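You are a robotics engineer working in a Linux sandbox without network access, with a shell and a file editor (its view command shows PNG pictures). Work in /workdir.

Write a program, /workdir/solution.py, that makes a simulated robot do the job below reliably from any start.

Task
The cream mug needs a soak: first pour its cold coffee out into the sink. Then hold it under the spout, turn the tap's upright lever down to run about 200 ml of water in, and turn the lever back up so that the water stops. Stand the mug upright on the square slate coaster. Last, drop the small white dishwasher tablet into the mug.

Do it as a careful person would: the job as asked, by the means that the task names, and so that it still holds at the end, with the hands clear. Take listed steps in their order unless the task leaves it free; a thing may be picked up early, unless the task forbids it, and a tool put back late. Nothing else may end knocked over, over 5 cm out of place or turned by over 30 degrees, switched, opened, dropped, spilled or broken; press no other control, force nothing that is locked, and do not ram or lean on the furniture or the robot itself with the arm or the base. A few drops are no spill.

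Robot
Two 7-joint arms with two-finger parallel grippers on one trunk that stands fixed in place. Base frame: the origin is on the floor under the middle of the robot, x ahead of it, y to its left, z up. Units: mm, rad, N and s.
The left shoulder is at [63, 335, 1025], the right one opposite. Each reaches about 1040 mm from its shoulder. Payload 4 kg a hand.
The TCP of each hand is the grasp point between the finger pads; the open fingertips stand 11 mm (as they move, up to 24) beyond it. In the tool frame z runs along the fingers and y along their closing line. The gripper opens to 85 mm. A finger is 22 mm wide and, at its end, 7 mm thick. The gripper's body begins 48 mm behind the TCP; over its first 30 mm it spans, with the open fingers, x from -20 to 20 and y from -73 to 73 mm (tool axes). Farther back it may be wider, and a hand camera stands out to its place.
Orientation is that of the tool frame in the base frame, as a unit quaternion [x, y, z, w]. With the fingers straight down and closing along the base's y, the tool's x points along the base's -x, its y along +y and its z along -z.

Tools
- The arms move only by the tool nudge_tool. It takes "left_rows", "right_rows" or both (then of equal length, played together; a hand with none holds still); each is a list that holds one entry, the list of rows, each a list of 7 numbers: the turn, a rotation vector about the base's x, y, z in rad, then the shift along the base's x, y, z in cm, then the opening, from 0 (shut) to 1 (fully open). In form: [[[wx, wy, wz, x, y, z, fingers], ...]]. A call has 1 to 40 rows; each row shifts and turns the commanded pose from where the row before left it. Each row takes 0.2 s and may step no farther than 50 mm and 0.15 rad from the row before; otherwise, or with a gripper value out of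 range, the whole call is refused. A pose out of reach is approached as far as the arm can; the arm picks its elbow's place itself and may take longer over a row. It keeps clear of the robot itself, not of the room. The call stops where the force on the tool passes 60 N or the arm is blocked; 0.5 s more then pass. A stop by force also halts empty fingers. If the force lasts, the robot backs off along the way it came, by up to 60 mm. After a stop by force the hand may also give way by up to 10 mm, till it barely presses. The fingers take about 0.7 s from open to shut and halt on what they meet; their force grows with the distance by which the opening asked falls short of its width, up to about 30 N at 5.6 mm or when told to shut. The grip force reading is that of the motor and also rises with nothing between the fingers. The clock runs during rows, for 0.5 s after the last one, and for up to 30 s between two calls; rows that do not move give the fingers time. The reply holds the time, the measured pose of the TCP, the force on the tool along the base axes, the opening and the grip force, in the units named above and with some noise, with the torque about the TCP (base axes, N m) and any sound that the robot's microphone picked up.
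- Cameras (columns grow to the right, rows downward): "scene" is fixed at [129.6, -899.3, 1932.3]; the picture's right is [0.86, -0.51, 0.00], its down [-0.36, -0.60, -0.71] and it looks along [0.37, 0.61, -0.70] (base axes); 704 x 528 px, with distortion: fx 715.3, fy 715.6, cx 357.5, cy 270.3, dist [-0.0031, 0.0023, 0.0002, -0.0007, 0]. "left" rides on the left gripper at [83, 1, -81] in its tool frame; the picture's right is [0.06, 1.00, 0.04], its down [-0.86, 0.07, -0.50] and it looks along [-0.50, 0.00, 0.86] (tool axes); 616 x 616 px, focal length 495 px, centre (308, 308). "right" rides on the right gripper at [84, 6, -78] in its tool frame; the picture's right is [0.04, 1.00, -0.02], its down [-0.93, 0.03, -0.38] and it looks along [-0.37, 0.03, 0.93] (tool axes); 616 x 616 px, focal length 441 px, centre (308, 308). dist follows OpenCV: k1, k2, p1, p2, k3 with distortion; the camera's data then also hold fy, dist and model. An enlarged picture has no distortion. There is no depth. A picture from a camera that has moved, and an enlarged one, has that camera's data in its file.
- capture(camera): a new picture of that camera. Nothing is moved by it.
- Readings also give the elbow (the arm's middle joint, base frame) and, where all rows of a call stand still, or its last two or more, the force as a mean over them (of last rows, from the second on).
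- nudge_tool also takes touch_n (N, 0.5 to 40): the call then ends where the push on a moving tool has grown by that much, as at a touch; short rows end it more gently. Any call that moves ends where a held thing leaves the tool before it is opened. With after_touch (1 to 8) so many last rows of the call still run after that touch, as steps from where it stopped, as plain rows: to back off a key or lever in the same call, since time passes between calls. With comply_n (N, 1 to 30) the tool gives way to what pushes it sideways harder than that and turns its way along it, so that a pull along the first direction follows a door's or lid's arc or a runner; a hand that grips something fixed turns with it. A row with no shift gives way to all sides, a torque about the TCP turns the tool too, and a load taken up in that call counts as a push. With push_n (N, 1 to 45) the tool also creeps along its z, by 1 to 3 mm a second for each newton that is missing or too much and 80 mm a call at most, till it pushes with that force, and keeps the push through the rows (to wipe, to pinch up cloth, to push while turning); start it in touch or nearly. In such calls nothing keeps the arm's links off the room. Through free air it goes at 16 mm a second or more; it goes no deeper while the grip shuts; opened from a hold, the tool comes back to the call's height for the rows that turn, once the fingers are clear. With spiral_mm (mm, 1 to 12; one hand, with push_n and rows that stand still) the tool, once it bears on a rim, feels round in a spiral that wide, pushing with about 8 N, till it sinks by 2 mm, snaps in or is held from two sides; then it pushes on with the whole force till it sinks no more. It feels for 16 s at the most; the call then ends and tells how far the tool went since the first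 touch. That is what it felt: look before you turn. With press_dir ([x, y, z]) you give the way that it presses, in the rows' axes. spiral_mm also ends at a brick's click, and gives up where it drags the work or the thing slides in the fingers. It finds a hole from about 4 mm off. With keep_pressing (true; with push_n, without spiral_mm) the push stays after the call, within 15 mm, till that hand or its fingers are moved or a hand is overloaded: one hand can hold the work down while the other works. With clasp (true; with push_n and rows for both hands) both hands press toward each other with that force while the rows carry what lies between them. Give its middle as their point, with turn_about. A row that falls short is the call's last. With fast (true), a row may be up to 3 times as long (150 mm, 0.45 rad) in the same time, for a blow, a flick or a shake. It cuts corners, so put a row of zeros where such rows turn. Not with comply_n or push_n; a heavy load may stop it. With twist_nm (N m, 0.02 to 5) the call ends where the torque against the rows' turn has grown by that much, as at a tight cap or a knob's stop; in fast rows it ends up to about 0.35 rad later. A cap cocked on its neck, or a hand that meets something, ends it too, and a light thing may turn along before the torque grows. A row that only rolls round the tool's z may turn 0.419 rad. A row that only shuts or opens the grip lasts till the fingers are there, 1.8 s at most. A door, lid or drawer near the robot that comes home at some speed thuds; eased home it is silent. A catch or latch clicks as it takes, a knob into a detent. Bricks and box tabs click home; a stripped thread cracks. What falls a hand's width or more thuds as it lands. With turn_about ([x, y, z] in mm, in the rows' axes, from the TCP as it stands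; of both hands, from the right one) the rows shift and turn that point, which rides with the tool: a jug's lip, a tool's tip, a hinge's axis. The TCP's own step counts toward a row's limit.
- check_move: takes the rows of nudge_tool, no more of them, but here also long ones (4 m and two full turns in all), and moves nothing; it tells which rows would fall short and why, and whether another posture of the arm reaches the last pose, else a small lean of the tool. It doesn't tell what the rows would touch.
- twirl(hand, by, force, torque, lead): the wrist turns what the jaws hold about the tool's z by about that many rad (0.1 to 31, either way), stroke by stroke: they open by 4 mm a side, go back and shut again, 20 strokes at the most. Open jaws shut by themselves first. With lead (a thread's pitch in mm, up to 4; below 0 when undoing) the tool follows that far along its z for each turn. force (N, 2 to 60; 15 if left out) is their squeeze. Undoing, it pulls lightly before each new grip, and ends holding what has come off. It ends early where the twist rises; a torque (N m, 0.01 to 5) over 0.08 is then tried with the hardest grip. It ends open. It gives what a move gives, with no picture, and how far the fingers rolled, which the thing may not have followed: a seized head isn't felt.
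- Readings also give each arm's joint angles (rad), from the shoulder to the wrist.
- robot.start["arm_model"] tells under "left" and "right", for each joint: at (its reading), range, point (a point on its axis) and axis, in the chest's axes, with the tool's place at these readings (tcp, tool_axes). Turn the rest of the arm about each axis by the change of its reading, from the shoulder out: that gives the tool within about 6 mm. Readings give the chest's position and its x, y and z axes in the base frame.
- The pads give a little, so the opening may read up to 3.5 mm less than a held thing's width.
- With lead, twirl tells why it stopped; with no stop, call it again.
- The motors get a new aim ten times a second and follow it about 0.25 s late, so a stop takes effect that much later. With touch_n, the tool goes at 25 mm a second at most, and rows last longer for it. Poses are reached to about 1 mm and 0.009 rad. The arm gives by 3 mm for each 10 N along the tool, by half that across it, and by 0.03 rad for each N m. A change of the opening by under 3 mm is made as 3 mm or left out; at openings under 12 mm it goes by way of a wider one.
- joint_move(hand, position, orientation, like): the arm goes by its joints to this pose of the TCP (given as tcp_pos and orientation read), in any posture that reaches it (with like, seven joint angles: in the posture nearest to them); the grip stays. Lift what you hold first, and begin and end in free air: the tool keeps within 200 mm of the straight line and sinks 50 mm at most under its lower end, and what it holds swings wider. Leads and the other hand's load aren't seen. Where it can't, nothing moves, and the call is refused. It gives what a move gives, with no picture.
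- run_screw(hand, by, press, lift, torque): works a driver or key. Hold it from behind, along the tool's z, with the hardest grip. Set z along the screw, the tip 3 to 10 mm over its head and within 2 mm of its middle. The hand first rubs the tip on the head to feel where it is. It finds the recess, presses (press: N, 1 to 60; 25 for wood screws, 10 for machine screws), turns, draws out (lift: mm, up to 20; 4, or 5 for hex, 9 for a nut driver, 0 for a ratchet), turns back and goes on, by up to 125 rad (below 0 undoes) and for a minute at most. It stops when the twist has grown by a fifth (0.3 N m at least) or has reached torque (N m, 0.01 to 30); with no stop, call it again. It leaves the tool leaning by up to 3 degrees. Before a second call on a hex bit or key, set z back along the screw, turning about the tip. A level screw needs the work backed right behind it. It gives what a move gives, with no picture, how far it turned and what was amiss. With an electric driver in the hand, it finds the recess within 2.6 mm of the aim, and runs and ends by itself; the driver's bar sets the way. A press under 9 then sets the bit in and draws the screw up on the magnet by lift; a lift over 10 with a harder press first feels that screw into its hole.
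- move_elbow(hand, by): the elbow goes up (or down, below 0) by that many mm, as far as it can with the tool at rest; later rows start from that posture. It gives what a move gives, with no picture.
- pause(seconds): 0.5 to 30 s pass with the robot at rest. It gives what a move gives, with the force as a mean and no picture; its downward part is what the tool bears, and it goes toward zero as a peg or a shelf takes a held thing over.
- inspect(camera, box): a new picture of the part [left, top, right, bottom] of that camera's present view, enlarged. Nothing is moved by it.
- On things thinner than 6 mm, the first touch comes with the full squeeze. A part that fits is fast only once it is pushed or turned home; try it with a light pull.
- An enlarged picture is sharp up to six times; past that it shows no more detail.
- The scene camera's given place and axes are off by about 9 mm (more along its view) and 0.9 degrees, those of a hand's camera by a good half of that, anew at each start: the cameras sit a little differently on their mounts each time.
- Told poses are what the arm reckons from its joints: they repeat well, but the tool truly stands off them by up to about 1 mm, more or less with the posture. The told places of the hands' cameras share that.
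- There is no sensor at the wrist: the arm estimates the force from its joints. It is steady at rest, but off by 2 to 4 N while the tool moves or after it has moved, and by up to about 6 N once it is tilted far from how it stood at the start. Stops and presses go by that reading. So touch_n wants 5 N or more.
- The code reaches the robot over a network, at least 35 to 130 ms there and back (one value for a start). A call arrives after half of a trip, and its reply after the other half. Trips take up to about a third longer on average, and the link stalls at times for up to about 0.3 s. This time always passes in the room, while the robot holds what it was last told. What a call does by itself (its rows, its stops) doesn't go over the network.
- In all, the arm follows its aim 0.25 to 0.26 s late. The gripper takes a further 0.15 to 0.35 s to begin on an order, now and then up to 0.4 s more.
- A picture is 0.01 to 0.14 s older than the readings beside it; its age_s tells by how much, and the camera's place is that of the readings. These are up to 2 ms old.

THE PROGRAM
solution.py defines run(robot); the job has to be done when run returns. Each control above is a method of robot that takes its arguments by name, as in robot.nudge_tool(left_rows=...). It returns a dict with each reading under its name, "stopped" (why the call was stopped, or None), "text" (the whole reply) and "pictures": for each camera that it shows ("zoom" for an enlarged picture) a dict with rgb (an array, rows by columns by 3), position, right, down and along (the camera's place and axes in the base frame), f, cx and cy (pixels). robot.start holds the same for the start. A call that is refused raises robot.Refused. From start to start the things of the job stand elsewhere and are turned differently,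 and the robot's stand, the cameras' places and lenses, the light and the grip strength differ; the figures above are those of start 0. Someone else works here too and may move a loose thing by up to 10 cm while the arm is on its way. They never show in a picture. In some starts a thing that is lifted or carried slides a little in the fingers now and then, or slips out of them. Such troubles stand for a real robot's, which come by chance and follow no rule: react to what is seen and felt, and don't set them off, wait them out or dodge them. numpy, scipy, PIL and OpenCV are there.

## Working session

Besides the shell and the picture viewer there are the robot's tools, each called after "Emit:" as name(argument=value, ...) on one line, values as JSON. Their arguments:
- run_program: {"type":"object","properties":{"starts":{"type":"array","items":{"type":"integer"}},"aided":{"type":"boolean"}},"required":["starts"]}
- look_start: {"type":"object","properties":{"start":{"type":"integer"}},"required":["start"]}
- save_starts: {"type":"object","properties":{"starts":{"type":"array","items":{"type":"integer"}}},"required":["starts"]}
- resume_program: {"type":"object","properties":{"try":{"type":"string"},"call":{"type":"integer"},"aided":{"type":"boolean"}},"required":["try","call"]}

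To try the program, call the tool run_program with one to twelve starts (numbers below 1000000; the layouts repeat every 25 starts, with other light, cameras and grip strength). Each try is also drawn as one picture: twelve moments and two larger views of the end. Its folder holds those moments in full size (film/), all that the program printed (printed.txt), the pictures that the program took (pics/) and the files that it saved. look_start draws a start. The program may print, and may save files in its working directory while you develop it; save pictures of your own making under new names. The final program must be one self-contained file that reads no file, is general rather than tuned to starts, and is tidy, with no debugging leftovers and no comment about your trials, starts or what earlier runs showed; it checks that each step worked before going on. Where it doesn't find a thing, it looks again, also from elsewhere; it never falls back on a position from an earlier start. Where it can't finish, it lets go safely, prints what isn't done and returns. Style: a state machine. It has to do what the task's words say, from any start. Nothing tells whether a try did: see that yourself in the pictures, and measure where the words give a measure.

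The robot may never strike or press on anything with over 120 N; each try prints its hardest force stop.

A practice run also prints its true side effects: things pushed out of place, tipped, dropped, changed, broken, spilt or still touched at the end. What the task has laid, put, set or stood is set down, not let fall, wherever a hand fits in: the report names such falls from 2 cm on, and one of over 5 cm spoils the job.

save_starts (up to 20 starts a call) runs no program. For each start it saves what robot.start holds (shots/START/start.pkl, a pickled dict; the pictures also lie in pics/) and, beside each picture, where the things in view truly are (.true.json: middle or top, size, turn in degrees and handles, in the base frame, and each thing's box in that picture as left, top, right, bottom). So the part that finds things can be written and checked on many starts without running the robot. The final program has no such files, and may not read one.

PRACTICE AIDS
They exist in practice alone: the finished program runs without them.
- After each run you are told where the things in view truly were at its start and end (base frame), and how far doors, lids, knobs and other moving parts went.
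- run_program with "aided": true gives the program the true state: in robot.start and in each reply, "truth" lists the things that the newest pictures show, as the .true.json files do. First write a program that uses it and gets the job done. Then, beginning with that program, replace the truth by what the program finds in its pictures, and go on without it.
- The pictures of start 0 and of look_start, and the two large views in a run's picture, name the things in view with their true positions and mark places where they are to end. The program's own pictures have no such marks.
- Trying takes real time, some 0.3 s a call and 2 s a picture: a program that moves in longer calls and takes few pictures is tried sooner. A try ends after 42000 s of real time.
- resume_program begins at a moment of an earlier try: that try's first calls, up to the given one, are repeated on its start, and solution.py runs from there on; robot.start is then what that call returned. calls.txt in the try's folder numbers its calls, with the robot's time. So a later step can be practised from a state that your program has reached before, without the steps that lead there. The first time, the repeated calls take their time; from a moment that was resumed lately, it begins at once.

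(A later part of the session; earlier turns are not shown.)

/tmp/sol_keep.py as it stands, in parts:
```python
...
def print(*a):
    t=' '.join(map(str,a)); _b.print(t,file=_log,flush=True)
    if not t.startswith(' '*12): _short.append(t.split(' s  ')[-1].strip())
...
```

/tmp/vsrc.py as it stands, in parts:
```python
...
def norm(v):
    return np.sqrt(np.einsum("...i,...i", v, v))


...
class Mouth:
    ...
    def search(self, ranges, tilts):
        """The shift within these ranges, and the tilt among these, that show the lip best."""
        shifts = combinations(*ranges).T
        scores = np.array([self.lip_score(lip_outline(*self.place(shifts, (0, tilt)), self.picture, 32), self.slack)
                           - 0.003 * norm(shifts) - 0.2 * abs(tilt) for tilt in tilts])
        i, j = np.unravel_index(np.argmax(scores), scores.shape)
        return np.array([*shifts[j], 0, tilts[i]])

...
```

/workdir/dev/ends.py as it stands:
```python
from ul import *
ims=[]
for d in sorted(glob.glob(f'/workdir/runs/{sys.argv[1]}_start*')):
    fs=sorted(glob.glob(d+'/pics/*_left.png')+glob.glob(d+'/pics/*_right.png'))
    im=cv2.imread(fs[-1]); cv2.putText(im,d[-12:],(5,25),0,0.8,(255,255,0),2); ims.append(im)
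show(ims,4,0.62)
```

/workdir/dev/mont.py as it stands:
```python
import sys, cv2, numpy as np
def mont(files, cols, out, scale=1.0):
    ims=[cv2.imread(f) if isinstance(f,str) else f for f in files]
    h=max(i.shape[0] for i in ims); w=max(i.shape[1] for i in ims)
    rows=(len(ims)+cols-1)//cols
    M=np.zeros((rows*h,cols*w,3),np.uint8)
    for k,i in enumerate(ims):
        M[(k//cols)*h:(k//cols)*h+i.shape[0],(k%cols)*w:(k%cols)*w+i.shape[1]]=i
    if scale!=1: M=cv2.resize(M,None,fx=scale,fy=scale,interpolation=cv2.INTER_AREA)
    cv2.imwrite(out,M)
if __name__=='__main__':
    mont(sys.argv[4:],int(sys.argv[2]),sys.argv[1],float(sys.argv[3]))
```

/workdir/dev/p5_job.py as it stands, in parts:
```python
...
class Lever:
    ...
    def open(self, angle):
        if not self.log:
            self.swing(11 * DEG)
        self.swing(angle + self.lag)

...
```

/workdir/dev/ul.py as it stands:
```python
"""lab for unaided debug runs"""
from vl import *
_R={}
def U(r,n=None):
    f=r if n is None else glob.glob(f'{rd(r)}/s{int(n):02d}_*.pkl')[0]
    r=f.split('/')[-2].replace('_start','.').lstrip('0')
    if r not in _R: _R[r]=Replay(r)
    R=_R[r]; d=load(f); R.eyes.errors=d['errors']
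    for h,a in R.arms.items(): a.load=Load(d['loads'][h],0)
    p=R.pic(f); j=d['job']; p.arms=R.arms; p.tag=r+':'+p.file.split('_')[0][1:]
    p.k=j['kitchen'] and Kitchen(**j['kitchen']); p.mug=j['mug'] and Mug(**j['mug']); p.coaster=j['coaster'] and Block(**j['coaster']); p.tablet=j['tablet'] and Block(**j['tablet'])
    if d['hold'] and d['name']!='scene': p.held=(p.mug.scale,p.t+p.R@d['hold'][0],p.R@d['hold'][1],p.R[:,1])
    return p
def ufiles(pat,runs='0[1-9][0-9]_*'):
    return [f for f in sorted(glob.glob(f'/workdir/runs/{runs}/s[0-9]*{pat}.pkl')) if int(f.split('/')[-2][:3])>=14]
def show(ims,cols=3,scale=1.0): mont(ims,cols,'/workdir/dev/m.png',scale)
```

View /workdir/dev/m.png

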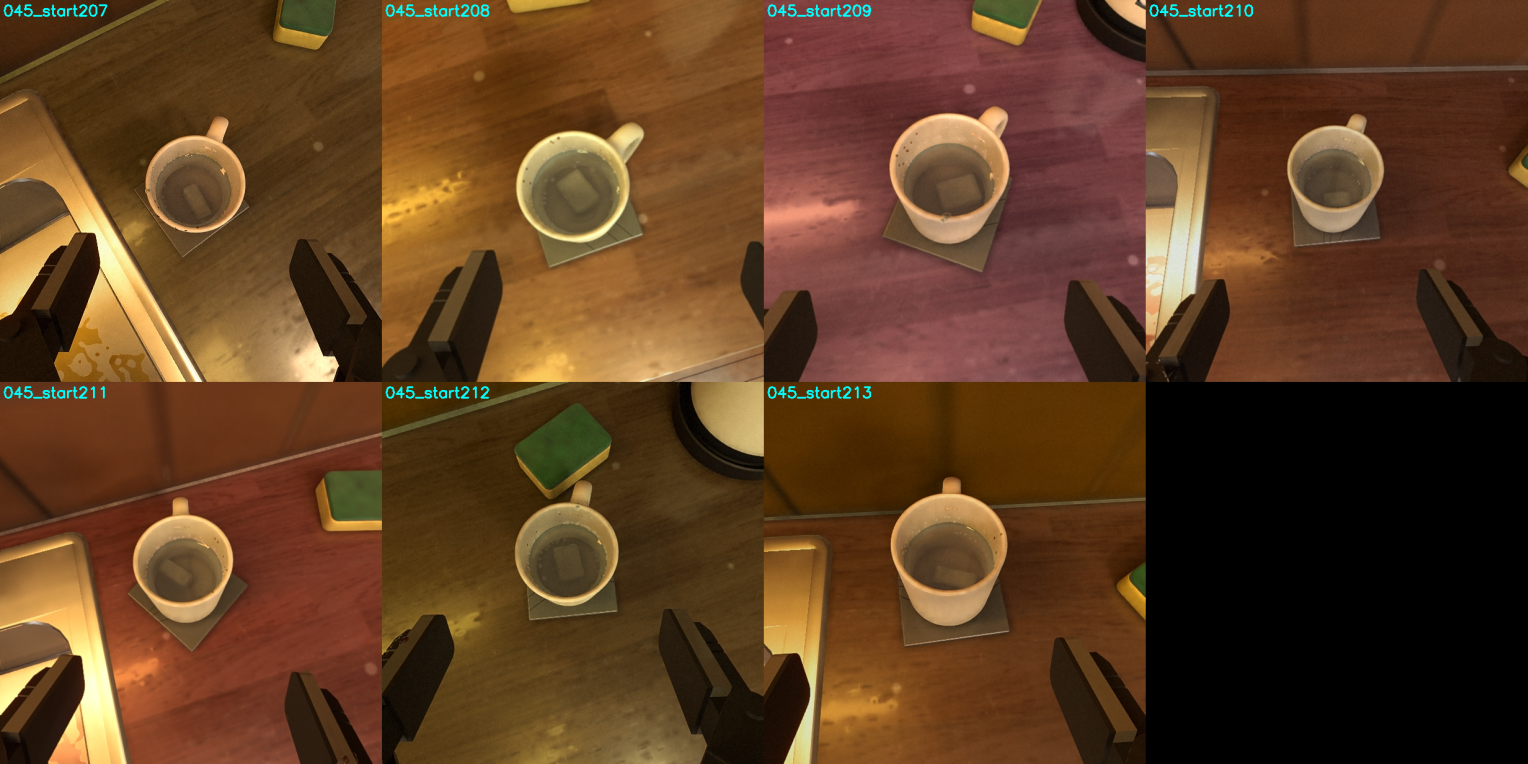

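```bash
cd /workdir/dev; sed -n 127,150p p2_arm.py; grep -n "OUTLET\|LEVER_PIVOT\|LEVER_GRIP" p1_base.py
```

```text
    def high_elbow(self, poses):
        """The highest place of the elbow, and the wrist's place, for any array of poses."""
        wrist = poses[..., :3] - self.HAND * tool_axes(poses)[..., 2]
        span = norm(wrist - self.shoulder)[..., None]
        along = (wrist - self.shoulder) / span
        out = np.clip((self.UPPER ** 2 - self.FORE ** 2 + span ** 2) / (2 * span), -self.UPPER, self.UPPER)
        rise = np.sqrt(self.UPPER ** 2 - out ** 2) * unit(UP - along * along[..., 2:])
        return self.shoulder + out * along + rise, wrist

    def moment(self, poses, elbows, mass):
        """What the shoulder joint has to hold up, in kg mm."""
        wrist = poses[..., :3] - self.HAND * tool_axes(poses)[..., 2]
        links = (elbows - self.shoulder, wrist - elbows, poses[..., :3] - wrist)
        arms = sum((borne + mass) * link[..., :2] for borne, link in zip(self.BORNE, links))
        return (arms * unit(links[0][..., :2])).sum(-1)

    def overload(self, poses, mass):
        return self.moment(poses, self.high_elbow(poses)[0], mass) - self.STRENGTH

    def drawn_in(self, pose, mass):
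        """The pose, brought as far toward the shoulder as that needs to hold the mass with the elbow high."""
        poses = moved(np.tile(pose, (16, 1)), -8 * np.arange(16)[:, None] * heading(self.bearing(pose)))
        return poses[np.argmin(np.maximum(self.overload(poses, mass), 0))]

132:    OUTLET = (43.0, 0.0, 211.0)
134:    LEVER_PIVOT, LEVER_GRIP = (233.0, -64.5, 53.0), (233.0, -64.5, 146.0)
168:        bend = (self.COLUMN_U - self.OUTLET[0]) / 2
169:        across = u - self.OUTLET[0] - bend
171:        under = np.where(across < 0, np.maximum(self.OUTLET[2] - z, 0), 0)
```

```bash
cd /workdir/dev; cat > o1.py <<'EOF'
import glob,re,numpy as np
K={}
for f in sorted(glob.glob('/workdir/runs/0[2-4][0-9]_*/log.txt')):
    m=re.search(r'\. kitchen \[\s*(\S+)\s+(\S+)\s+(\S+?)\s*\] (\S+) (\S+)\n',open(f).read()[-200:])
    if m: K[int(f.split('start')[1].split('/')[0])%25]=[float(x) for x in m.groups()]
def mom(r,mass):   # best of elbow high / elbow sideways, hand level
    w=r-305
    if w>735: return np.inf
    a=np.arccos((420.8**2+w*w-314.4**2)/(2*420.8*w)); b=np.arcsin(420.8*np.sin(a)/314.4)
    up=(4.97+mass)*420.8*np.cos(a)+(2.99+mass)*314.4*np.cos(b)+(1.03+mass)*305
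    side=(4.97+mass)*420.8+(2.99+mass)*314.4*np.cos(a+b)+(1.03+mass)*305*np.cos(a)
    return min(up,side)
for n,(x,y,z,yaw,s) in sorted(K.items()):
    c,si=np.cos(np.radians(yaw)),np.sin(np.radians(yaw)); P=lambda u,v:np.array([x+s*(u*c-v*si),y+s*(u*si+v*c)])
    d=lambda p:[round(np.linalg.norm(p-(63,k*335))) for k in (1,-1)]
    o=d(P(43,0)); l=d(P(233,-64.5))
    if abs(yaw)>20: print(n,round(yaw),'outlet L/R',o,'lever L/R',l,'moment far arm (0.55 kg, 25 short)',np.round(mom(max(o)-25,0.55)))
EOF
python3 o1.py
```

```text
5 40 outlet L/R [572, 1008] lever L/R [776, 1179] moment far arm (0.55 kg, 25 short) 3550.0
6 43 outlet L/R [580, 1060] lever L/R [784, 1230] moment far arm (0.55 kg, 25 short) 3883.0
7 47 outlet L/R [598, 1014] lever L/R [801, 1202] moment far arm (0.55 kg, 25 short) 3587.0
9 43 outlet L/R [586, 1071] lever L/R [790, 1242] moment far arm (0.55 kg, 25 short) inf
11 49 outlet L/R [529, 1051] lever L/R [735, 1226] moment far arm (0.55 kg, 25 short) 3824.0
12 -38 outlet L/R [1004, 641] lever L/R [1208, 796] moment far arm (0.55 kg, 25 short) 3525.0
16 41 outlet L/R [601, 990] lever L/R [799, 1166] moment far arm (0.55 kg, 25 short) 3440.0
23 52 outlet L/R [554, 1192] lever L/R [731, 1339] moment far arm (0.55 kg, 25 short) inf
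24 43 outlet L/R [597, 1003] lever L/R [799, 1184] moment far arm (0.55 kg, 25 short) 3519.0
```

Emit:
run_program(starts=[214,215,216,217,218,219])

```text
start 214: the program ran to its end; ended at 376 s after 164 calls; force stops 0; side effects: none; picture: runs/046_start214/film.png
truly, at the start (base frame, mm): mug middle [551.0, -276.0, 958.0], turned -106.0 degrees; sink bowl middle [764.0, 21.0, 753.0], turned -89.0 degrees; slate coaster middle [729.0, -392.0, 914.0], turned 150.0 degrees; dishwasher tablet middle [577.0, -459.0, 919.0], turned -176.0 degrees
truly, at the end (base frame, mm): mug middle [745.0, -400.0, 964.0], turned -25.0 degrees; sink bowl middle [764.0, 21.0, 753.0], turned -89.0 degrees; slate coaster middle [729.0, -392.0, 914.0], turned 150.0 degrees; dishwasher tablet tray middle [531.0, -791.0, 921.0], turned -76.0 degrees
truly, parts that move: soap pump slides from 0 (shut) to 14 (open) mm: -0 at the start, -0 to -0 on the way, -0 at the end; tap spout turns from 0 (shut) to 60 (open) degrees: 0 at the start, 0 to 0 on the way, -0 at the end; kettle lid turns from 0 (shut) to 82 (open) degrees: -0 at the start, -0 to -0 on the way, -0 at the end; tap lever turns from 0 (shut) to 40 (open) degrees: 0 at the start, 0 to 15.6 on the way, 0 at the end
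   0.0 s  SURVEY
  61.1 s  PICK_MUG
  92.4 s  CARRY_MUG
  92.4 s  POUR
 129.4 s  CARRY_MUG
 129.4 s  FILL
          the mug holds 0 ml
          the mug holds 195 ml
 197.9 s  CARRY_MUG
 197.9 s  SET_DOWN
 228.8 s  PICK_MUG
 282.8 s  CARRY_MUG
 282.8 s  SET_DOWN
 303.3 s  CHECK_MUG
 311.5 s  PICK_TABLET
          the fingers shut to 0 mm, which is not the tablet's width
 324.8 s  RECOVER
 333.3 s  CHECK_MUG
 336.7 s  PICK_TABLET
          the tablet is not where it was seen before
 340.5 s  PICK_TABLET
 353.7 s  DROP_TABLET
 370.1 s  CHECK_MUG
The job is done.

start 215: the program ran to its end; ended at 393 s after 167 calls; force stops 0; side effects: none; picture: runs/046_start215/film.png
truly, at the start (base frame, mm): mug middle [563.0, -206.0, 964.0], turned -35.0 degrees; sink bowl middle [768.0, 95.0, 759.0], turned -84.0 degrees; slate coaster middle [830.0, -343.0, 920.0], turned 87.0 degrees; dishwasher tablet middle [644.0, -437.0, 925.0], turned 107.0 degrees
truly, at the end (base frame, mm): mug middle [844.0, -352.0, 970.0], turned -34.0 degrees; sink bowl middle [768.0, 95.0, 759.0], turned -84.0 degrees; slate coaster middle [830.0, -342.0, 920.0], turned 87.0 degrees; dishwasher tablet tray middle [600.0, -715.0, 927.0], turned -97.0 degrees
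truly, parts that move: soap pump slides from 0 (shut) to 14 (open) mm: -0 at the start, -0 to -0 on the way, -0 at the end; tap spout turns from 0 (shut) to 60 (open) degrees: 0 at the start, 0 to 0 on the way, -0 at the end; kettle lid turns from 0 (shut) to 82 (open) degrees: -0 at the start, -0 to -0 on the way, -0 at the end; dishwasher power button slides from 0 (shut) to 2 (open) mm: -0 at the start, -0 to -0 on the way, -0 at the end; dishwasher program dial turns from 0 (shut) to 240 (open) degrees: 0 at the start, 0 to 0 on the way, 0 at the end; tap lever turns from 0 (shut) to 40 (open) degrees: 0 at the start, 0 to 13.6 on the way, 0.1 at the end; kettle switch turns from 0 (shut) to 14 (open) degrees: -0 at the start, -0 to -0 on the way, -0 at the end
   0.0 s  SURVEY
  65.8 s  PICK_MUG
 107.5 s  CARRY_MUG
 107.5 s  POUR
 137.2 s  CARRY_MUG
 137.2 s  FILL
          the mug holds 0 ml
          the mug holds 183 ml
 190.6 s  CARRY_MUG
 190.6 s  SET_DOWN
 227.7 s  PICK_MUG
 272.7 s  CARRY_MUG
 272.7 s  SET_DOWN
 300.6 s  CHECK_MUG
 305.1 s  PICK_TABLET
          the fingers shut to 0 mm, which is not the tablet's width
 336.1 s  RECOVER
 344.6 s  CHECK_MUG
 348.9 s  PICK_TABLET
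          the tablet is not where it was seen before
 352.1 s  PICK_TABLET
 369.4 s  DROP_TABLET
 385.3 s  CHECK_MUG
The job is done.

start 216: the program ran to its end; ended at 365 s after 162 calls; force stops 0; side effects: none; picture: runs/046_start216/film.png
truly, at the start (base frame, mm): mug middle [786.0, -28.0, 948.0], turned 119.0 degrees; sink bowl middle [619.0, 436.0, 742.0], turned -49.0 degrees; slate coaster middle [873.0, 173.0, 903.0], turned -174.0 degrees; dishwasher tablet middle [904.0, 46.0, 908.0], turned -89.0 degrees
truly, at the end (base frame, mm): mug middle [860.0, 182.0, 954.0], turned 151.0 degrees; sink bowl middle [619.0, 436.0, 742.0], turned -49.0 degrees; slate coaster middle [873.0, 174.0, 903.0], turned -174.0 degrees; soap pump middle [419.0, 823.0, 1084.0], slid to -0.0 (shut 0.0, open 14.0); saucepan lid middle [-1.0, 1070.0, 1016.0], turned -49.0 degrees; saucepan middle [54.0, 1008.0, 949.0], turned -49.0 degrees
truly, parts that move: soap pump slides from 0 (shut) to 14 (open) mm: -0 at the start, -0 to -0 on the way, -0 at the end; tap spout turns from 0 (shut) to 60 (open) degrees: 0 at the start, 0 to 0 on the way, 0 at the end; dishwasher program dial turns from 0 (shut) to 240 (open) degrees: 0 at the start, 0 to 0 on the way, 0 at the end; kettle lid turns from 0 (shut) to 82 (open) degrees: -0 at the start, -0 to -0 on the way, -0 at the end; tap lever turns from 0 (shut) to 40 (open) degrees: 0 at the start, 0 to 13.8 on the way, 0 at the end; kettle switch turns from 0 (shut) to 14 (open) degrees: -0 at the start, -0 to -0 on the way, -0 at the end
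   0.0 s  SURVEY
  63.1 s  PICK_MUG
  99.3 s  CARRY_MUG
  99.3 s  POUR
 132.8 s  CARRY_MUG
 132.8 s  SET_DOWN
 157.7 s  FILL_STANDING
          the hands can't reach spout and lever at once, so the mug stands under the spout
          the mug holds 133 ml
 211.5 s  FILL_STANDING
          the hands can't reach spout and lever at once, so the mug stands under the spout
          the mug holds 198 ml
 250.5 s  PICK_MUG
 285.0 s  CARRY_MUG
 285.0 s  SET_DOWN
 315.4 s  CHECK_MUG
 317.4 s  PICK_TABLET
 332.1 s  DROP_TABLET
 346.0 s  CHECK_MUG
The job is done.

start 217: the program ran to its end; ended at 365 s after 150 calls; force stops 0; side effects: none; picture: runs/046_start217/film.png
truly, at the start (base frame, mm): mug middle [566.0, -257.0, 927.0], turned 34.0 degrees; sink bowl middle [777.0, 76.0, 728.0], turned -89.0 degrees; slate coaster middle [889.0, -359.0, 884.0], turned 119.0 degrees; dishwasher tablet middle [539.0, -529.0, 889.0], turned -171.0 degrees; dishwasher power button middle [502.0, -370.0, 746.0], slid to -0.0 (shut 0.0, open 2.0)
truly, at the end (base frame, mm): mug middle [905.0, -360.0, 933.0], turned -1.0 degrees; sink bowl middle [777.0, 76.0, 728.0], turned -89.0 degrees; slate coaster middle [889.0, -359.0, 884.0], turned 119.0 degrees; dishwasher tablet tray middle [562.0, -692.0, 891.0], turned -75.0 degrees
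truly, parts that move: dishwasher power button slides from 0 (shut) to 2 (open) mm: -0 at the start, -0 to -0 on the way, -0 at the end; tap spout turns from 0 (shut) to 60 (open) degrees: 0 at the start, 0 to 0 on the way, -0 at the end; kettle lid turns from 0 (shut) to 82 (open) degrees: -0 at the start, -0 to -0 on the way, -0 at the end; dishwasher program dial turns from 0 (shut) to 240 (open) degrees: 0 at the start, 0 to 0 on the way, 0 at the end; tap lever turns from 0 (shut) to 40 (open) degrees: 0 at the start, 0 to 14.5 on the way, 0 at the end; kettle switch turns from 0 (shut) to 14 (open) degrees: -0 at the start, -0 to -0 on the way, -0 at the end
   0.0 s  SURVEY
  73.1 s  PICK_MUG
 109.3 s  CARRY_MUG
 109.3 s  POUR
 155.2 s  CARRY_MUG
 155.2 s  FILL
          the mug holds 0 ml
          the mug holds 191 ml
 208.2 s  CARRY_MUG
 208.2 s  SET_DOWN
 249.7 s  PICK_MUG
 293.0 s  CARRY_MUG
 293.0 s  SET_DOWN
 314.8 s  CHECK_MUG
 319.0 s  PICK_TABLET
 333.9 s  DROP_TABLET
 353.1 s  CHECK_MUG
The job is done.

start 218: the program ran to its end; ended at 334 s after 145 calls; force stops 0; side effects: none; picture: runs/046_start218/film.png
truly, at the start (base frame, mm): mug middle [691.0, -454.0, 973.0], turned -162.0 degrees; sink bowl middle [758.0, 64.0, 764.0], turned -85.0 degrees; slate coaster middle [752.0, -251.0, 928.0], turned -54.0 degrees; dishwasher tablet middle [537.0, -262.0, 933.0], turned 34.0 degrees
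truly, at the end (base frame, mm): mug middle [758.0, -269.0, 979.0], turned -71.0 degrees; sink bowl middle [758.0, 64.0, 764.0], turned -85.0 degrees; slate coaster middle [752.0, -251.0, 928.0], turned -54.0 degrees; dishwasher tablet tray middle [590.0, -776.0, 935.0], turned -86.0 degrees
truly, parts that move: tap spout turns from 0 (shut) to 60 (open) degrees: 0 at the start, 0 to 0 on the way, 0 at the end; kettle lid turns from 0 (shut) to 82 (open) degrees: -0 at the start, -0 to -0 on the way, -0 at the end; kettle switch turns from 0 (shut) to 14 (open) degrees: -0 at the start, -0 to -0 on the way, -0 at the end; tap lever turns from 0 (shut) to 40 (open) degrees: 0 at the start, 0 to 14.1 on the way, 0 at the end
   0.0 s  SURVEY
  62.7 s  PICK_MUG
  91.5 s  CARRY_MUG
  91.5 s  POUR
 123.5 s  CARRY_MUG
 123.5 s  SET_DOWN
 151.0 s  PICK_MUG
 178.3 s  CARRY_MUG
 178.3 s  FILL
          the mug holds 0 ml
          the mug holds 187 ml
 238.0 s  CARRY_MUG
 238.0 s  SET_DOWN
 275.2 s  CHECK_MUG
 282.7 s  PICK_TABLET
 311.4 s  DROP_TABLET
 326.5 s  CHECK_MUG
The job is done.

start 219: the program ran to its end; ended at 510 s after 214 calls; force stops 0; side effects: none; picture: runs/046_start219/film.png
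truly, at the start (base frame, mm): mug middle [603.0, -405.0, 938.0], turned 79.0 degrees; sink bowl middle [735.0, 14.0, 737.0], turned -87.0 degrees; slate coaster middle [790.0, -301.0, 894.0], turned -61.0 degrees; dishwasher tablet middle [488.0, -468.0, 899.0], turned 63.0 degrees; dishwasher tablet tray middle [546.0, -768.0, 901.0], turned -104.0 degrees
truly, at the end (base frame, mm): mug middle [807.0, -302.0, 944.0], turned 0.0 degrees; sink bowl middle [735.0, 14.0, 737.0], turned -87.0 degrees; slate coaster middle [791.0, -301.0, 894.0], turned -61.0 degrees; dishwasher tablet tray middle [546.0, -768.0, 901.0], turned -104.0 degrees
truly, parts that move: tap spout turns from 0 (shut) to 60 (open) degrees: 0 at the start, 0 to 0 on the way, -0 at the end; soap pump slides from 0 (shut) to 14 (open) mm: -0 at the start, -0 to -0 on the way, -0 at the end; tap lever turns from 0 (shut) to 40 (open) degrees: 0 at the start, 0 to 16.3 on the way, 0 at the end
   0.0 s  SURVEY
  66.6 s  PICK_MUG
  99.8 s  CARRY_MUG
  99.8 s  POUR
 138.8 s  CARRY_MUG
 138.8 s  SET_DOWN
 171.6 s  PICK_MUG
 222.7 s  CARRY_MUG
 222.7 s  FILL
          the mug holds 0 ml
          the mug holds 206 ml
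 273.6 s  CARRY_MUG
 273.6 s  SET_DOWN
 313.0 s  PICK_MUG
 350.3 s  CARRY_MUG
 350.3 s  SET_DOWN
          the right arm stopped: stopped in row 6 (right hand): the held thing left the tool; the commanded pose is now the measured one
 356.9 s  RECOVER
 373.1 s  CHECK_MUG
 390.6 s  PICK_MUG
 428.7 s  CARRY_MUG
 428.7 s  SET_DOWN
 456.8 s  CHECK_MUG
 469.8 s  PICK_TABLET
 487.2 s  DROP_TABLET
 503.1 s  CHECK_MUG
The job is done.
```

```bash
cd /workdir/dev; python3 ends.py 046; cp m.png m1.png; ls ../runs/046_start219/pics/*.png | tail -26 | xargs -n1 basename | tr '\n' ' '; echo; ls ../runs/046_start214/pics/*.png | tail -12 | xargs -n1 basename | tr '\n' ' '; python3 -c "
import glob,cv2
from mont import mont
ims=[]
A=[f for f in sorted(glob.glob('/workdir/runs/046_start219/pics/*.png')) if 'scene' not in f][-16:-11]
B=[f for f in sorted(glob.glob('/workdir/runs/046_start214/pics/*.png')) if 'scene' not in f][-8:-3]
for f in A+B:
    i=cv2.imread(f); cv2.putText(i,f.split('/')[-3][-3:]+' '+f.split('/')[-1],(5,22),0,0.8,(255,255,0),2); ims.append(i)
mont(ims,5,'m.png',0.55)"
```

```text
182_scene.png 184_left.png 187_right.png 189_right.png 191_right.png 192_scene.png 198_right.png 200_right.png 204_right.png 206_right.png 208_right.png 209_right.png 210_scene.png 213_right.png 214_right.png 215_scene.png 222_right.png 224_right.png 226_right.png 229_right.png 230_scene.png 232_right.png 234_right.png 242_right.png 243_scene.png 249_right.png 
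148_right.png 149_scene.png 157_right.png 159_right.png 161_right.png 172_right.png 174_right.png 176_right.png 178_right.png 187_right.png 188_scene.png 194_right.png 
```

View /workdir/dev/m1.png

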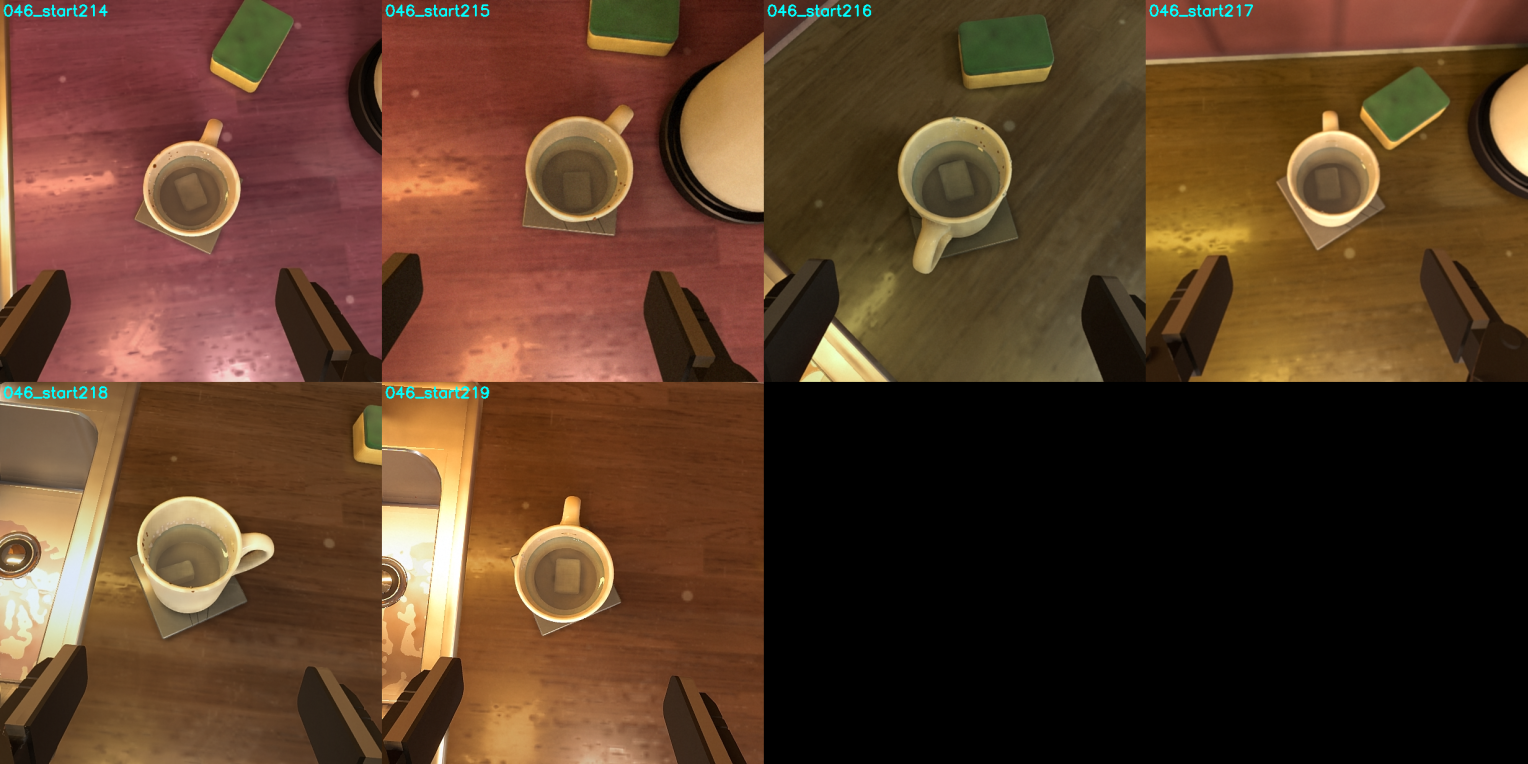

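View /workdir/dev/m.png

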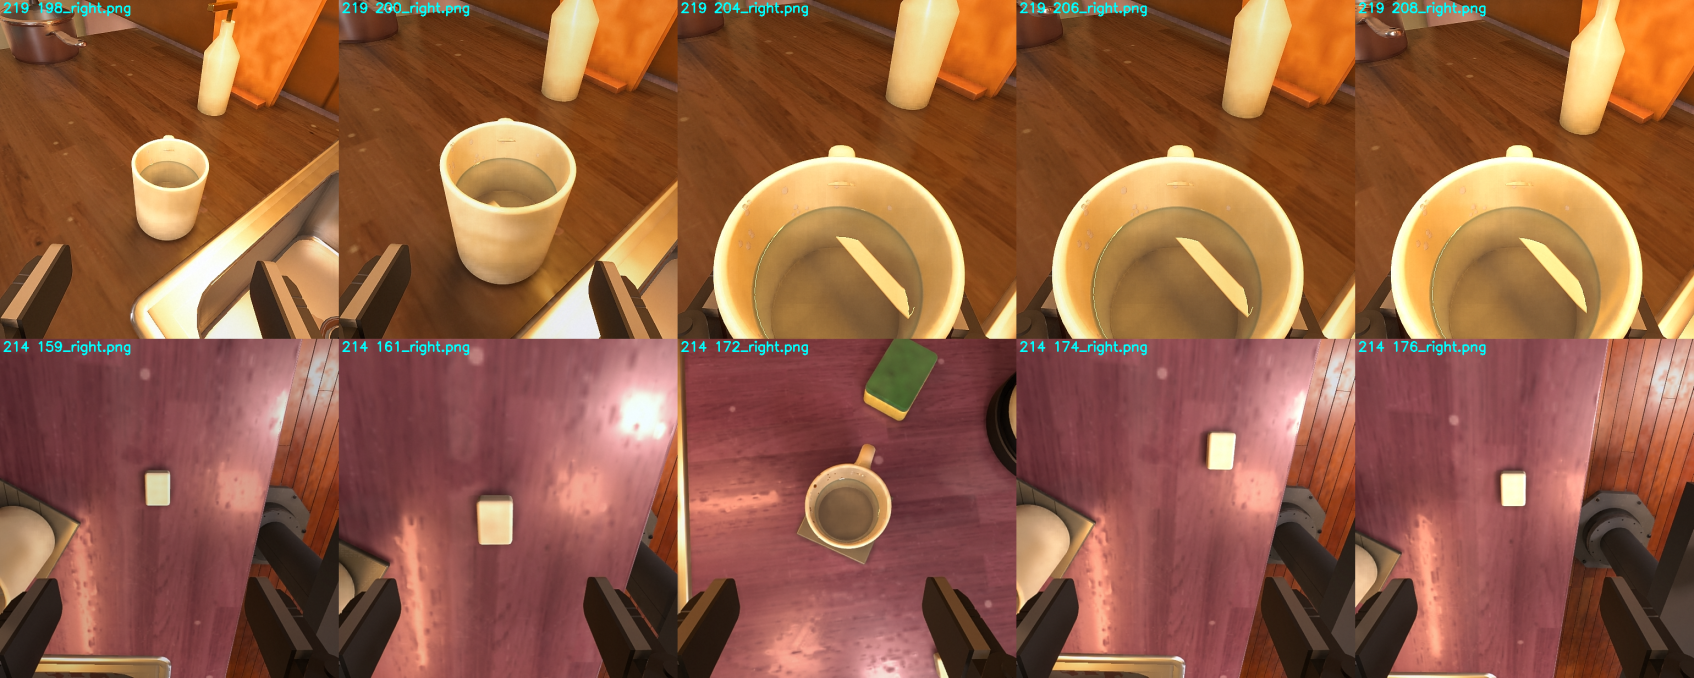

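Emit:
run_program(starts=[220,221,222,223,224])

```text
start 220: the program ran to its end; ended at 404 s after 171 calls; force stops 0; side effects: none; picture: runs/047_start220/film.png
truly, at the start (base frame, mm): mug middle [619.0, -308.0, 941.0], turned -49.0 degrees; sink bowl middle [760.0, -66.0, 739.0], turned -97.0 degrees; slate coaster middle [732.0, -446.0, 897.0], turned -135.0 degrees; dishwasher tablet middle [665.0, -583.0, 902.0], turned 107.0 degrees
truly, at the end (base frame, mm): mug middle [745.0, -460.0, 947.0], turned -49.0 degrees; sink bowl middle [760.0, -66.0, 739.0], turned -97.0 degrees; slate coaster middle [732.0, -446.0, 897.0], turned -135.0 degrees; dishwasher tablet tray middle [446.0, -823.0, 904.0], turned -80.0 degrees
truly, parts that move: tap spout turns from 0 (shut) to 60 (open) degrees: 0 at the start, 0 to 0 on the way, -0 at the end; tap lever turns from 0 (shut) to 40 (open) degrees: 0 at the start, 0 to 14.8 on the way, 0 at the end; toaster cancel button slides from 0 (shut) to 2 (open) mm: -0 at the start, -0 to -0 on the way, -0 at the end; soap pump slides from 0 (shut) to 14 (open) mm: -0 at the start, -0 to -0 on the way, -0 at the end; kettle switch turns from 0 (shut) to 14 (open) degrees: -0 at the start, -0 to -0 on the way, -0 at the end
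   0.0 s  SURVEY
  65.6 s  PICK_MUG
 101.6 s  CARRY_MUG
 101.6 s  POUR
 124.7 s  CARRY_MUG
 124.7 s  FILL
          the mug holds 0 ml
          the right arm stopped: the hand fell short of its aim
 147.8 s  RECOVER
 177.2 s  CARRY_MUG
 177.2 s  FILL
          the mug holds 0 ml
          the mug holds 189 ml
 222.6 s  CARRY_MUG
 222.6 s  SET_DOWN
 260.4 s  PICK_MUG
 305.5 s  CARRY_MUG
 305.5 s  SET_DOWN
 344.4 s  CHECK_MUG
 360.9 s  PICK_TABLET
 379.0 s  DROP_TABLET
 394.4 s  CHECK_MUG
The job is done.

start 221: the program ran to its end; ended at 404 s after 173 calls; force stops 0; side effects: none; picture: runs/047_start221/film.png
truly, at the start (base frame, mm): mug middle [613.0, -422.0, 929.0], turned 155.0 degrees; sink bowl middle [750.0, 46.0, 730.0], turned -85.0 degrees; slate coaster middle [776.0, -331.0, 886.0], turned -22.0 degrees; dishwasher tablet middle [670.0, -282.0, 891.0], turned 11.0 degrees
truly, at the end (base frame, mm): mug middle [794.0, -335.0, 935.0], turned -15.0 degrees; sink bowl middle [750.0, 46.0, 730.0], turned -85.0 degrees; slate coaster middle [776.0, -331.0, 886.0], turned -22.0 degrees; dishwasher tablet tray middle [582.0, -752.0, 893.0], turned -101.0 degrees
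truly, parts that move: soap pump slides from 0 (shut) to 14 (open) mm: -0 at the start, -0 to -0 on the way, -0 at the end; tap spout turns from 0 (shut) to 60 (open) degrees: 0 at the start, 0 to 0 on the way, -0 at the end; kettle lid turns from 0 (shut) to 82 (open) degrees: -0 at the start, -0 to -0 on the way, -0 at the end; kettle switch turns from 0 (shut) to 14 (open) degrees: -0 at the start, -0 to -0 on the way, -0 at the end; tap lever turns from 0 (shut) to 40 (open) degrees: 0 at the start, 0 to 14.3 on the way, 0 at the end
   0.0 s  SURVEY
  61.6 s  PICK_MUG
  90.8 s  CARRY_MUG
  90.8 s  SET_DOWN
 111.3 s  PICK_MUG
 138.6 s  CARRY_MUG
 138.6 s  POUR
 165.3 s  CARRY_MUG
 165.3 s  FILL
          the mug holds 0 ml
          the mug holds 193 ml
 222.9 s  CARRY_MUG
 222.9 s  SET_DOWN
 259.0 s  PICK_MUG
 318.4 s  CARRY_MUG
 318.4 s  SET_DOWN
 352.3 s  CHECK_MUG
 360.5 s  PICK_TABLET
 377.3 s  DROP_TABLET
 396.4 s  CHECK_MUG
The job is done.

start 222: the program ran to its end; ended at 427 s after 179 calls; force stops 0; side effects: none; picture: runs/047_start222/film.png
truly, at the start (base frame, mm): mug middle [574.0, -516.0, 933.0], turned -173.0 degrees; sink bowl middle [745.0, 26.0, 733.0], turned -89.0 degrees; slate coaster middle [896.0, -330.0, 889.0], turned -127.0 degrees; dishwasher tablet middle [563.0, -292.0, 894.0], turned -48.0 degrees; tap spout middle [896.0, 28.0, 1151.0], turned to 0.0 degrees (shut 0.0, open 60.0)
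truly, at the end (base frame, mm): mug middle [907.0, -340.0, 938.0], turned -42.0 degrees; sink bowl middle [745.0, 26.0, 733.0], turned -89.0 degrees; slate coaster middle [894.0, -331.0, 889.0], turned -127.0 degrees; dishwasher tablet tray middle [535.0, -745.0, 896.0], turned -80.0 degrees
truly, parts that move: tap spout turns from 0 (shut) to 60 (open) degrees: 0 at the start, 0 to 0 on the way, 0 at the end; soap pump slides from 0 (shut) to 14 (open) mm: -0 at the start, -0 to -0 on the way, -0 at the end; dishwasher program dial turns from 0 (shut) to 240 (open) degrees: 0 at the start, 0 to 0 on the way, 0 at the end; dishwasher power button slides from 0 (shut) to 2 (open) mm: -0 at the start, -0 to -0 on the way, -0 at the end; kettle switch turns from 0 (shut) to 14 (open) degrees: -0 at the start, -0 to -0 on the way, -0 at the end; tap lever turns from 0 (shut) to 40 (open) degrees: 0 at the start, 0 to 16.5 on the way, 0 at the end
   0.0 s  SURVEY
  66.9 s  PICK_MUG
  95.4 s  CARRY_MUG
  95.4 s  SET_DOWN
 116.8 s  PICK_MUG
 145.0 s  CARRY_MUG
 145.0 s  POUR
 183.0 s  CARRY_MUG
 183.0 s  FILL
          the mug holds 0 ml
          the mug holds 210 ml
 253.1 s  CARRY_MUG
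 253.1 s  SET_DOWN
 297.1 s  PICK_MUG
 351.4 s  CARRY_MUG
 351.4 s  SET_DOWN
 375.4 s  CHECK_MUG
 380.9 s  PICK_TABLET
 396.6 s  DROP_TABLET
 414.6 s  CHECK_MUG
The job is done.

start 223: the program ran to its end; ended at 351 s after 163 calls; force stops 0; side effects: none; picture: runs/047_start223/film.png
truly, at the start (base frame, mm): mug middle [467.0, 340.0, 948.0], turned 67.0 degrees; sink bowl middle [284.0, 798.0, 747.0], turned -38.0 degrees; slate coaster middle [695.0, 772.0, 905.0], turned -41.0 degrees; dishwasher tablet middle [555.0, 461.0, 910.0], turned -172.0 degrees
truly, at the end (base frame, mm): mug middle [713.0, 771.0, 954.0], turned -5.0 degrees; sink bowl middle [284.0, 798.0, 747.0], turned -38.0 degrees; slate coaster middle [694.0, 772.0, 905.0], turned -41.0 degrees; tap spout middle [378.0, 918.0, 1169.0], turned to -0.0 degrees (shut 0.0, open 60.0)
truly, parts that move: tap spout turns from 0 (shut) to 60 (open) degrees: 0 at the start, 0 to 0 on the way, -0 at the end; dishwasher program dial turns from 0 (shut) to 240 (open) degrees: 0 at the start, 0 to 0 on the way, 0 at the end; kettle switch turns from 0 (shut) to 14 (open) degrees: -0 at the start, -0 to -0 on the way, -0 at the end; tap lever turns from 0 (shut) to 40 (open) degrees: 0 at the start, 0 to 15.7 on the way, 0 at the end; kettle lid turns from 0 (shut) to 82 (open) degrees: -0 at the start, -0 to -0 on the way, -0 at the end
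   0.0 s  SURVEY
  58.7 s  PICK_MUG
  91.2 s  CARRY_MUG
  91.2 s  POUR
 128.2 s  CARRY_MUG
 128.2 s  SET_DOWN
 146.8 s  FILL_STANDING
          the hands can't reach spout and lever at once, so the mug stands under the spout
          the mug holds 133 ml
 180.6 s  FILL_STANDING
          the hands can't reach spout and lever at once, so the mug stands under the spout
          the mug holds 199 ml
 210.0 s  PICK_MUG
 251.5 s  CARRY_MUG
 251.5 s  SET_DOWN
 284.3 s  CHECK_MUG
 286.9 s  PICK_TABLET
 303.8 s  DROP_TABLET
 339.8 s  CHECK_MUG
The job is done.

start 224: the program ran to its end; ended at 381 s after 170 calls; force stops 0; side effects: none; picture: runs/047_start224/film.png
truly, at the start (base frame, mm): mug middle [674.0, 44.0, 977.0], turned 148.0 degrees; sink bowl middle [612.0, 454.0, 768.0], turned -47.0 degrees; slate coaster middle [842.0, 273.0, 932.0], turned -53.0 degrees; dishwasher tablet middle [906.0, 26.0, 937.0], turned -64.0 degrees
truly, at the end (base frame, mm): mug middle [824.0, 267.0, 983.0], turned -161.0 degrees; sink bowl middle [612.0, 454.0, 768.0], turned -47.0 degrees; slate coaster middle [841.0, 273.0, 932.0], turned -53.0 degrees; soap pump middle [406.0, 897.0, 1116.0], slid to -0.0 (shut 0.0, open 14.0); saucepan lid middle [-39.0, 1081.0, 1046.0], turned -47.0 degrees; saucepan middle [19.0, 1019.0, 979.0], turned -47.0 degrees
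truly, parts that move: soap pump slides from 0 (shut) to 14 (open) mm: -0 at the start, -0 to -0 on the way, -0 at the end; tap spout turns from 0 (shut) to 60 (open) degrees: 0 at the start, 0 to 0 on the way, 0 at the end; tap lever turns from 0 (shut) to 40 (open) degrees: 0 at the start, 0 to 13.9 on the way, 0 at the end; kettle switch turns from 0 (shut) to 14 (open) degrees: 0 at the start, 0 to 0 on the way, 0 at the end
   0.0 s  SURVEY
  63.4 s  PICK_MUG
  98.7 s  CARRY_MUG
  98.7 s  POUR
 135.3 s  CARRY_MUG
 135.3 s  SET_DOWN
 153.8 s  FILL_STANDING
          the hands can't reach spout and lever at once, so the mug stands under the spout
          the mug holds 133 ml
 206.0 s  FILL_STANDING
          the hands can't reach spout and lever at once, so the mug stands under the spout
          the mug holds 198 ml
 262.1 s  PICK_MUG
 297.6 s  CARRY_MUG
 297.6 s  SET_DOWN
 325.7 s  CHECK_MUG
 327.9 s  PICK_TABLET
 357.7 s  DROP_TABLET
 373.0 s  CHECK_MUG
The job is done.
```

```bash
cd /workdir/dev; python3 ends.py 047; cmp ../solution.py final_v1.txt && echo unchanged; cd ..; grep -h -v -E "^ *[0-9.]+ s  |holds [0-9]+ ml" runs/04[4-7]_*/printed.txt | cut -c1-110 | sort | uniq -c; for f in runs/04[4-7]_*/printed.txt; do grep -o "holds [0-9]*" $f | tail -1; done | sort | sed -n '1p;$p'; grep -n -i -E "#.*(start [0-9]|trial|tried|run showed|earlier run|debug)" solution.py
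```

```text
unchanged
      5           the fingers shut to 0 mm, which is not the tablet's width
     18           the hands can't reach spout and lever at once, so the mug stands under the spout
      3           the mug slid in the fingers
      2           the right arm stopped: stopped in row 6 (right hand): the held thing left the tool; the commanded po
      1           the right arm stopped: the hand fell short of its aim
      5           the tablet is not where it was seen before
      1           things are not where they were seen before
     25 The job is done.
holds 183
holds 211
1816:        self.mug_penalties = Counter()      # added costs of the grips that served badly, so that others are tried
```

View /workdir/dev/m.png

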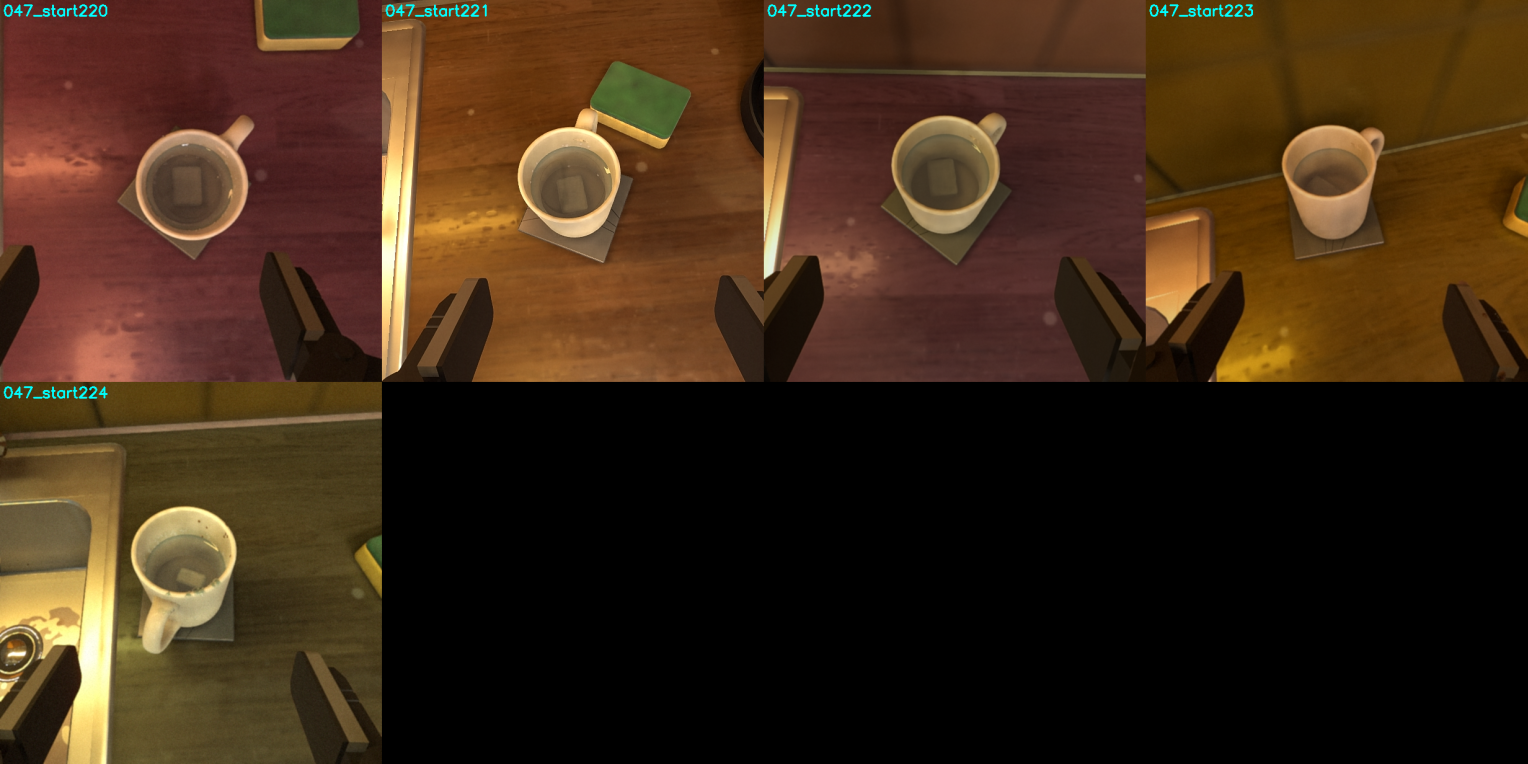

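View /workdir/runs/047_start220/film.png

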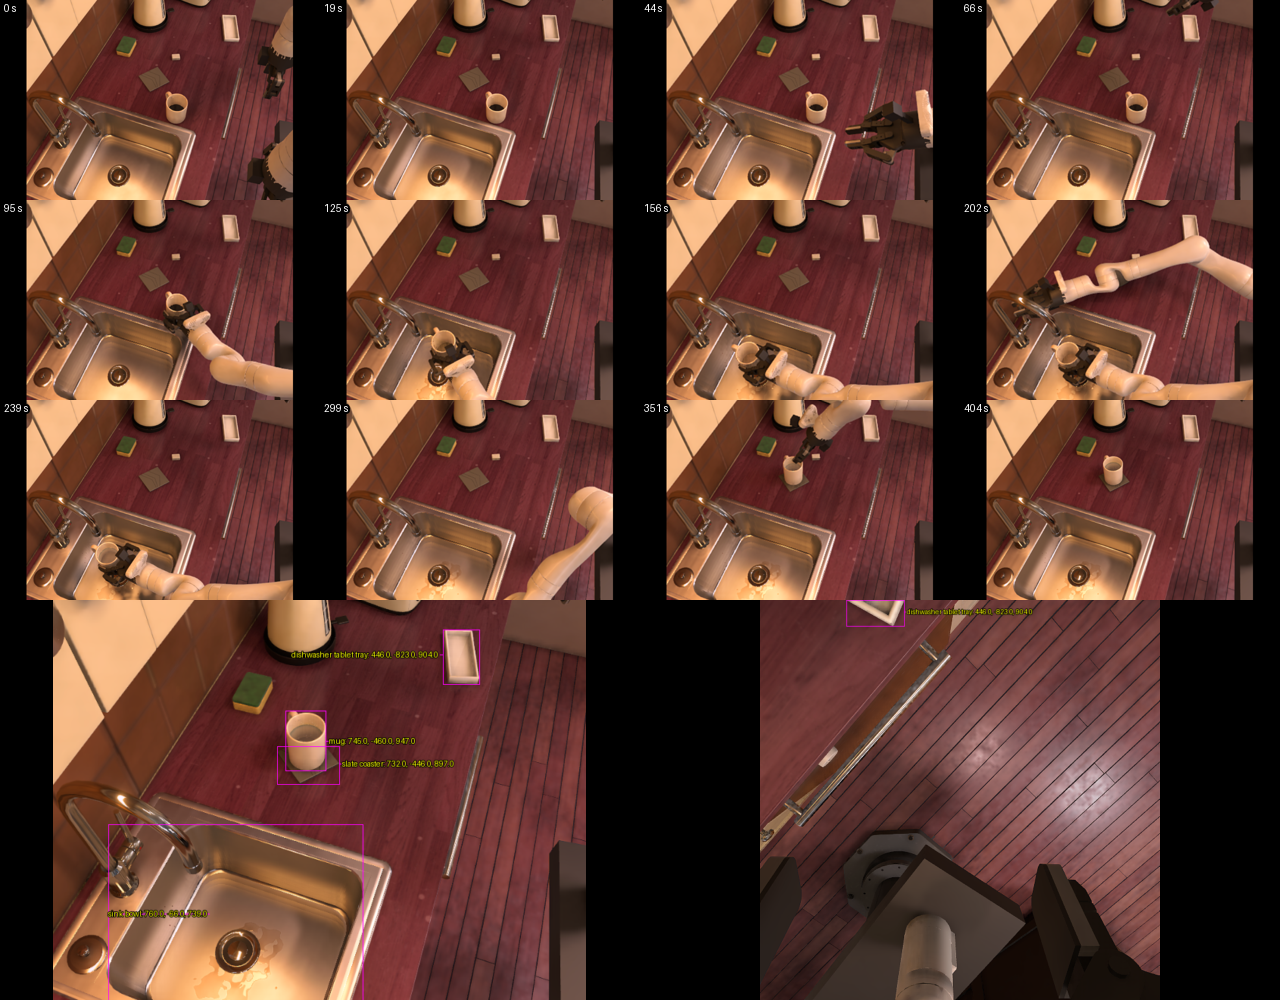

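```bash
cd /workdir/dev; python3 -c "
import glob,cv2,numpy as np
from mont import mont
F=[f for f in sorted(glob.glob('/workdir/runs/047_start223/pics/*.png')) if 'scene' not in f]
i=cv2.imread(F[-1])[185:395,195:405]; i=cv2.resize(i,(616,616),interpolation=cv2.INTER_CUBIC); i=np.clip((i.astype(float)-30)*2,0,255).astype('uint8')
e=cv2.imread(sorted(glob.glob('/workdir/runs/047_start223/film/*'))[-1]); 
mont([cv2.imread(F[-2]),i,e],3,'m.png',0.9)"; ls ../runs/047_start223/film
```

```text
00_0s.png
01_19s.png
02_39s.png
03_71s.png
04_97s.png
05_120s.png
06_147s.png
07_174s.png
08_230s.png
09_271s.png
10_323s.png
11_351s.png
```

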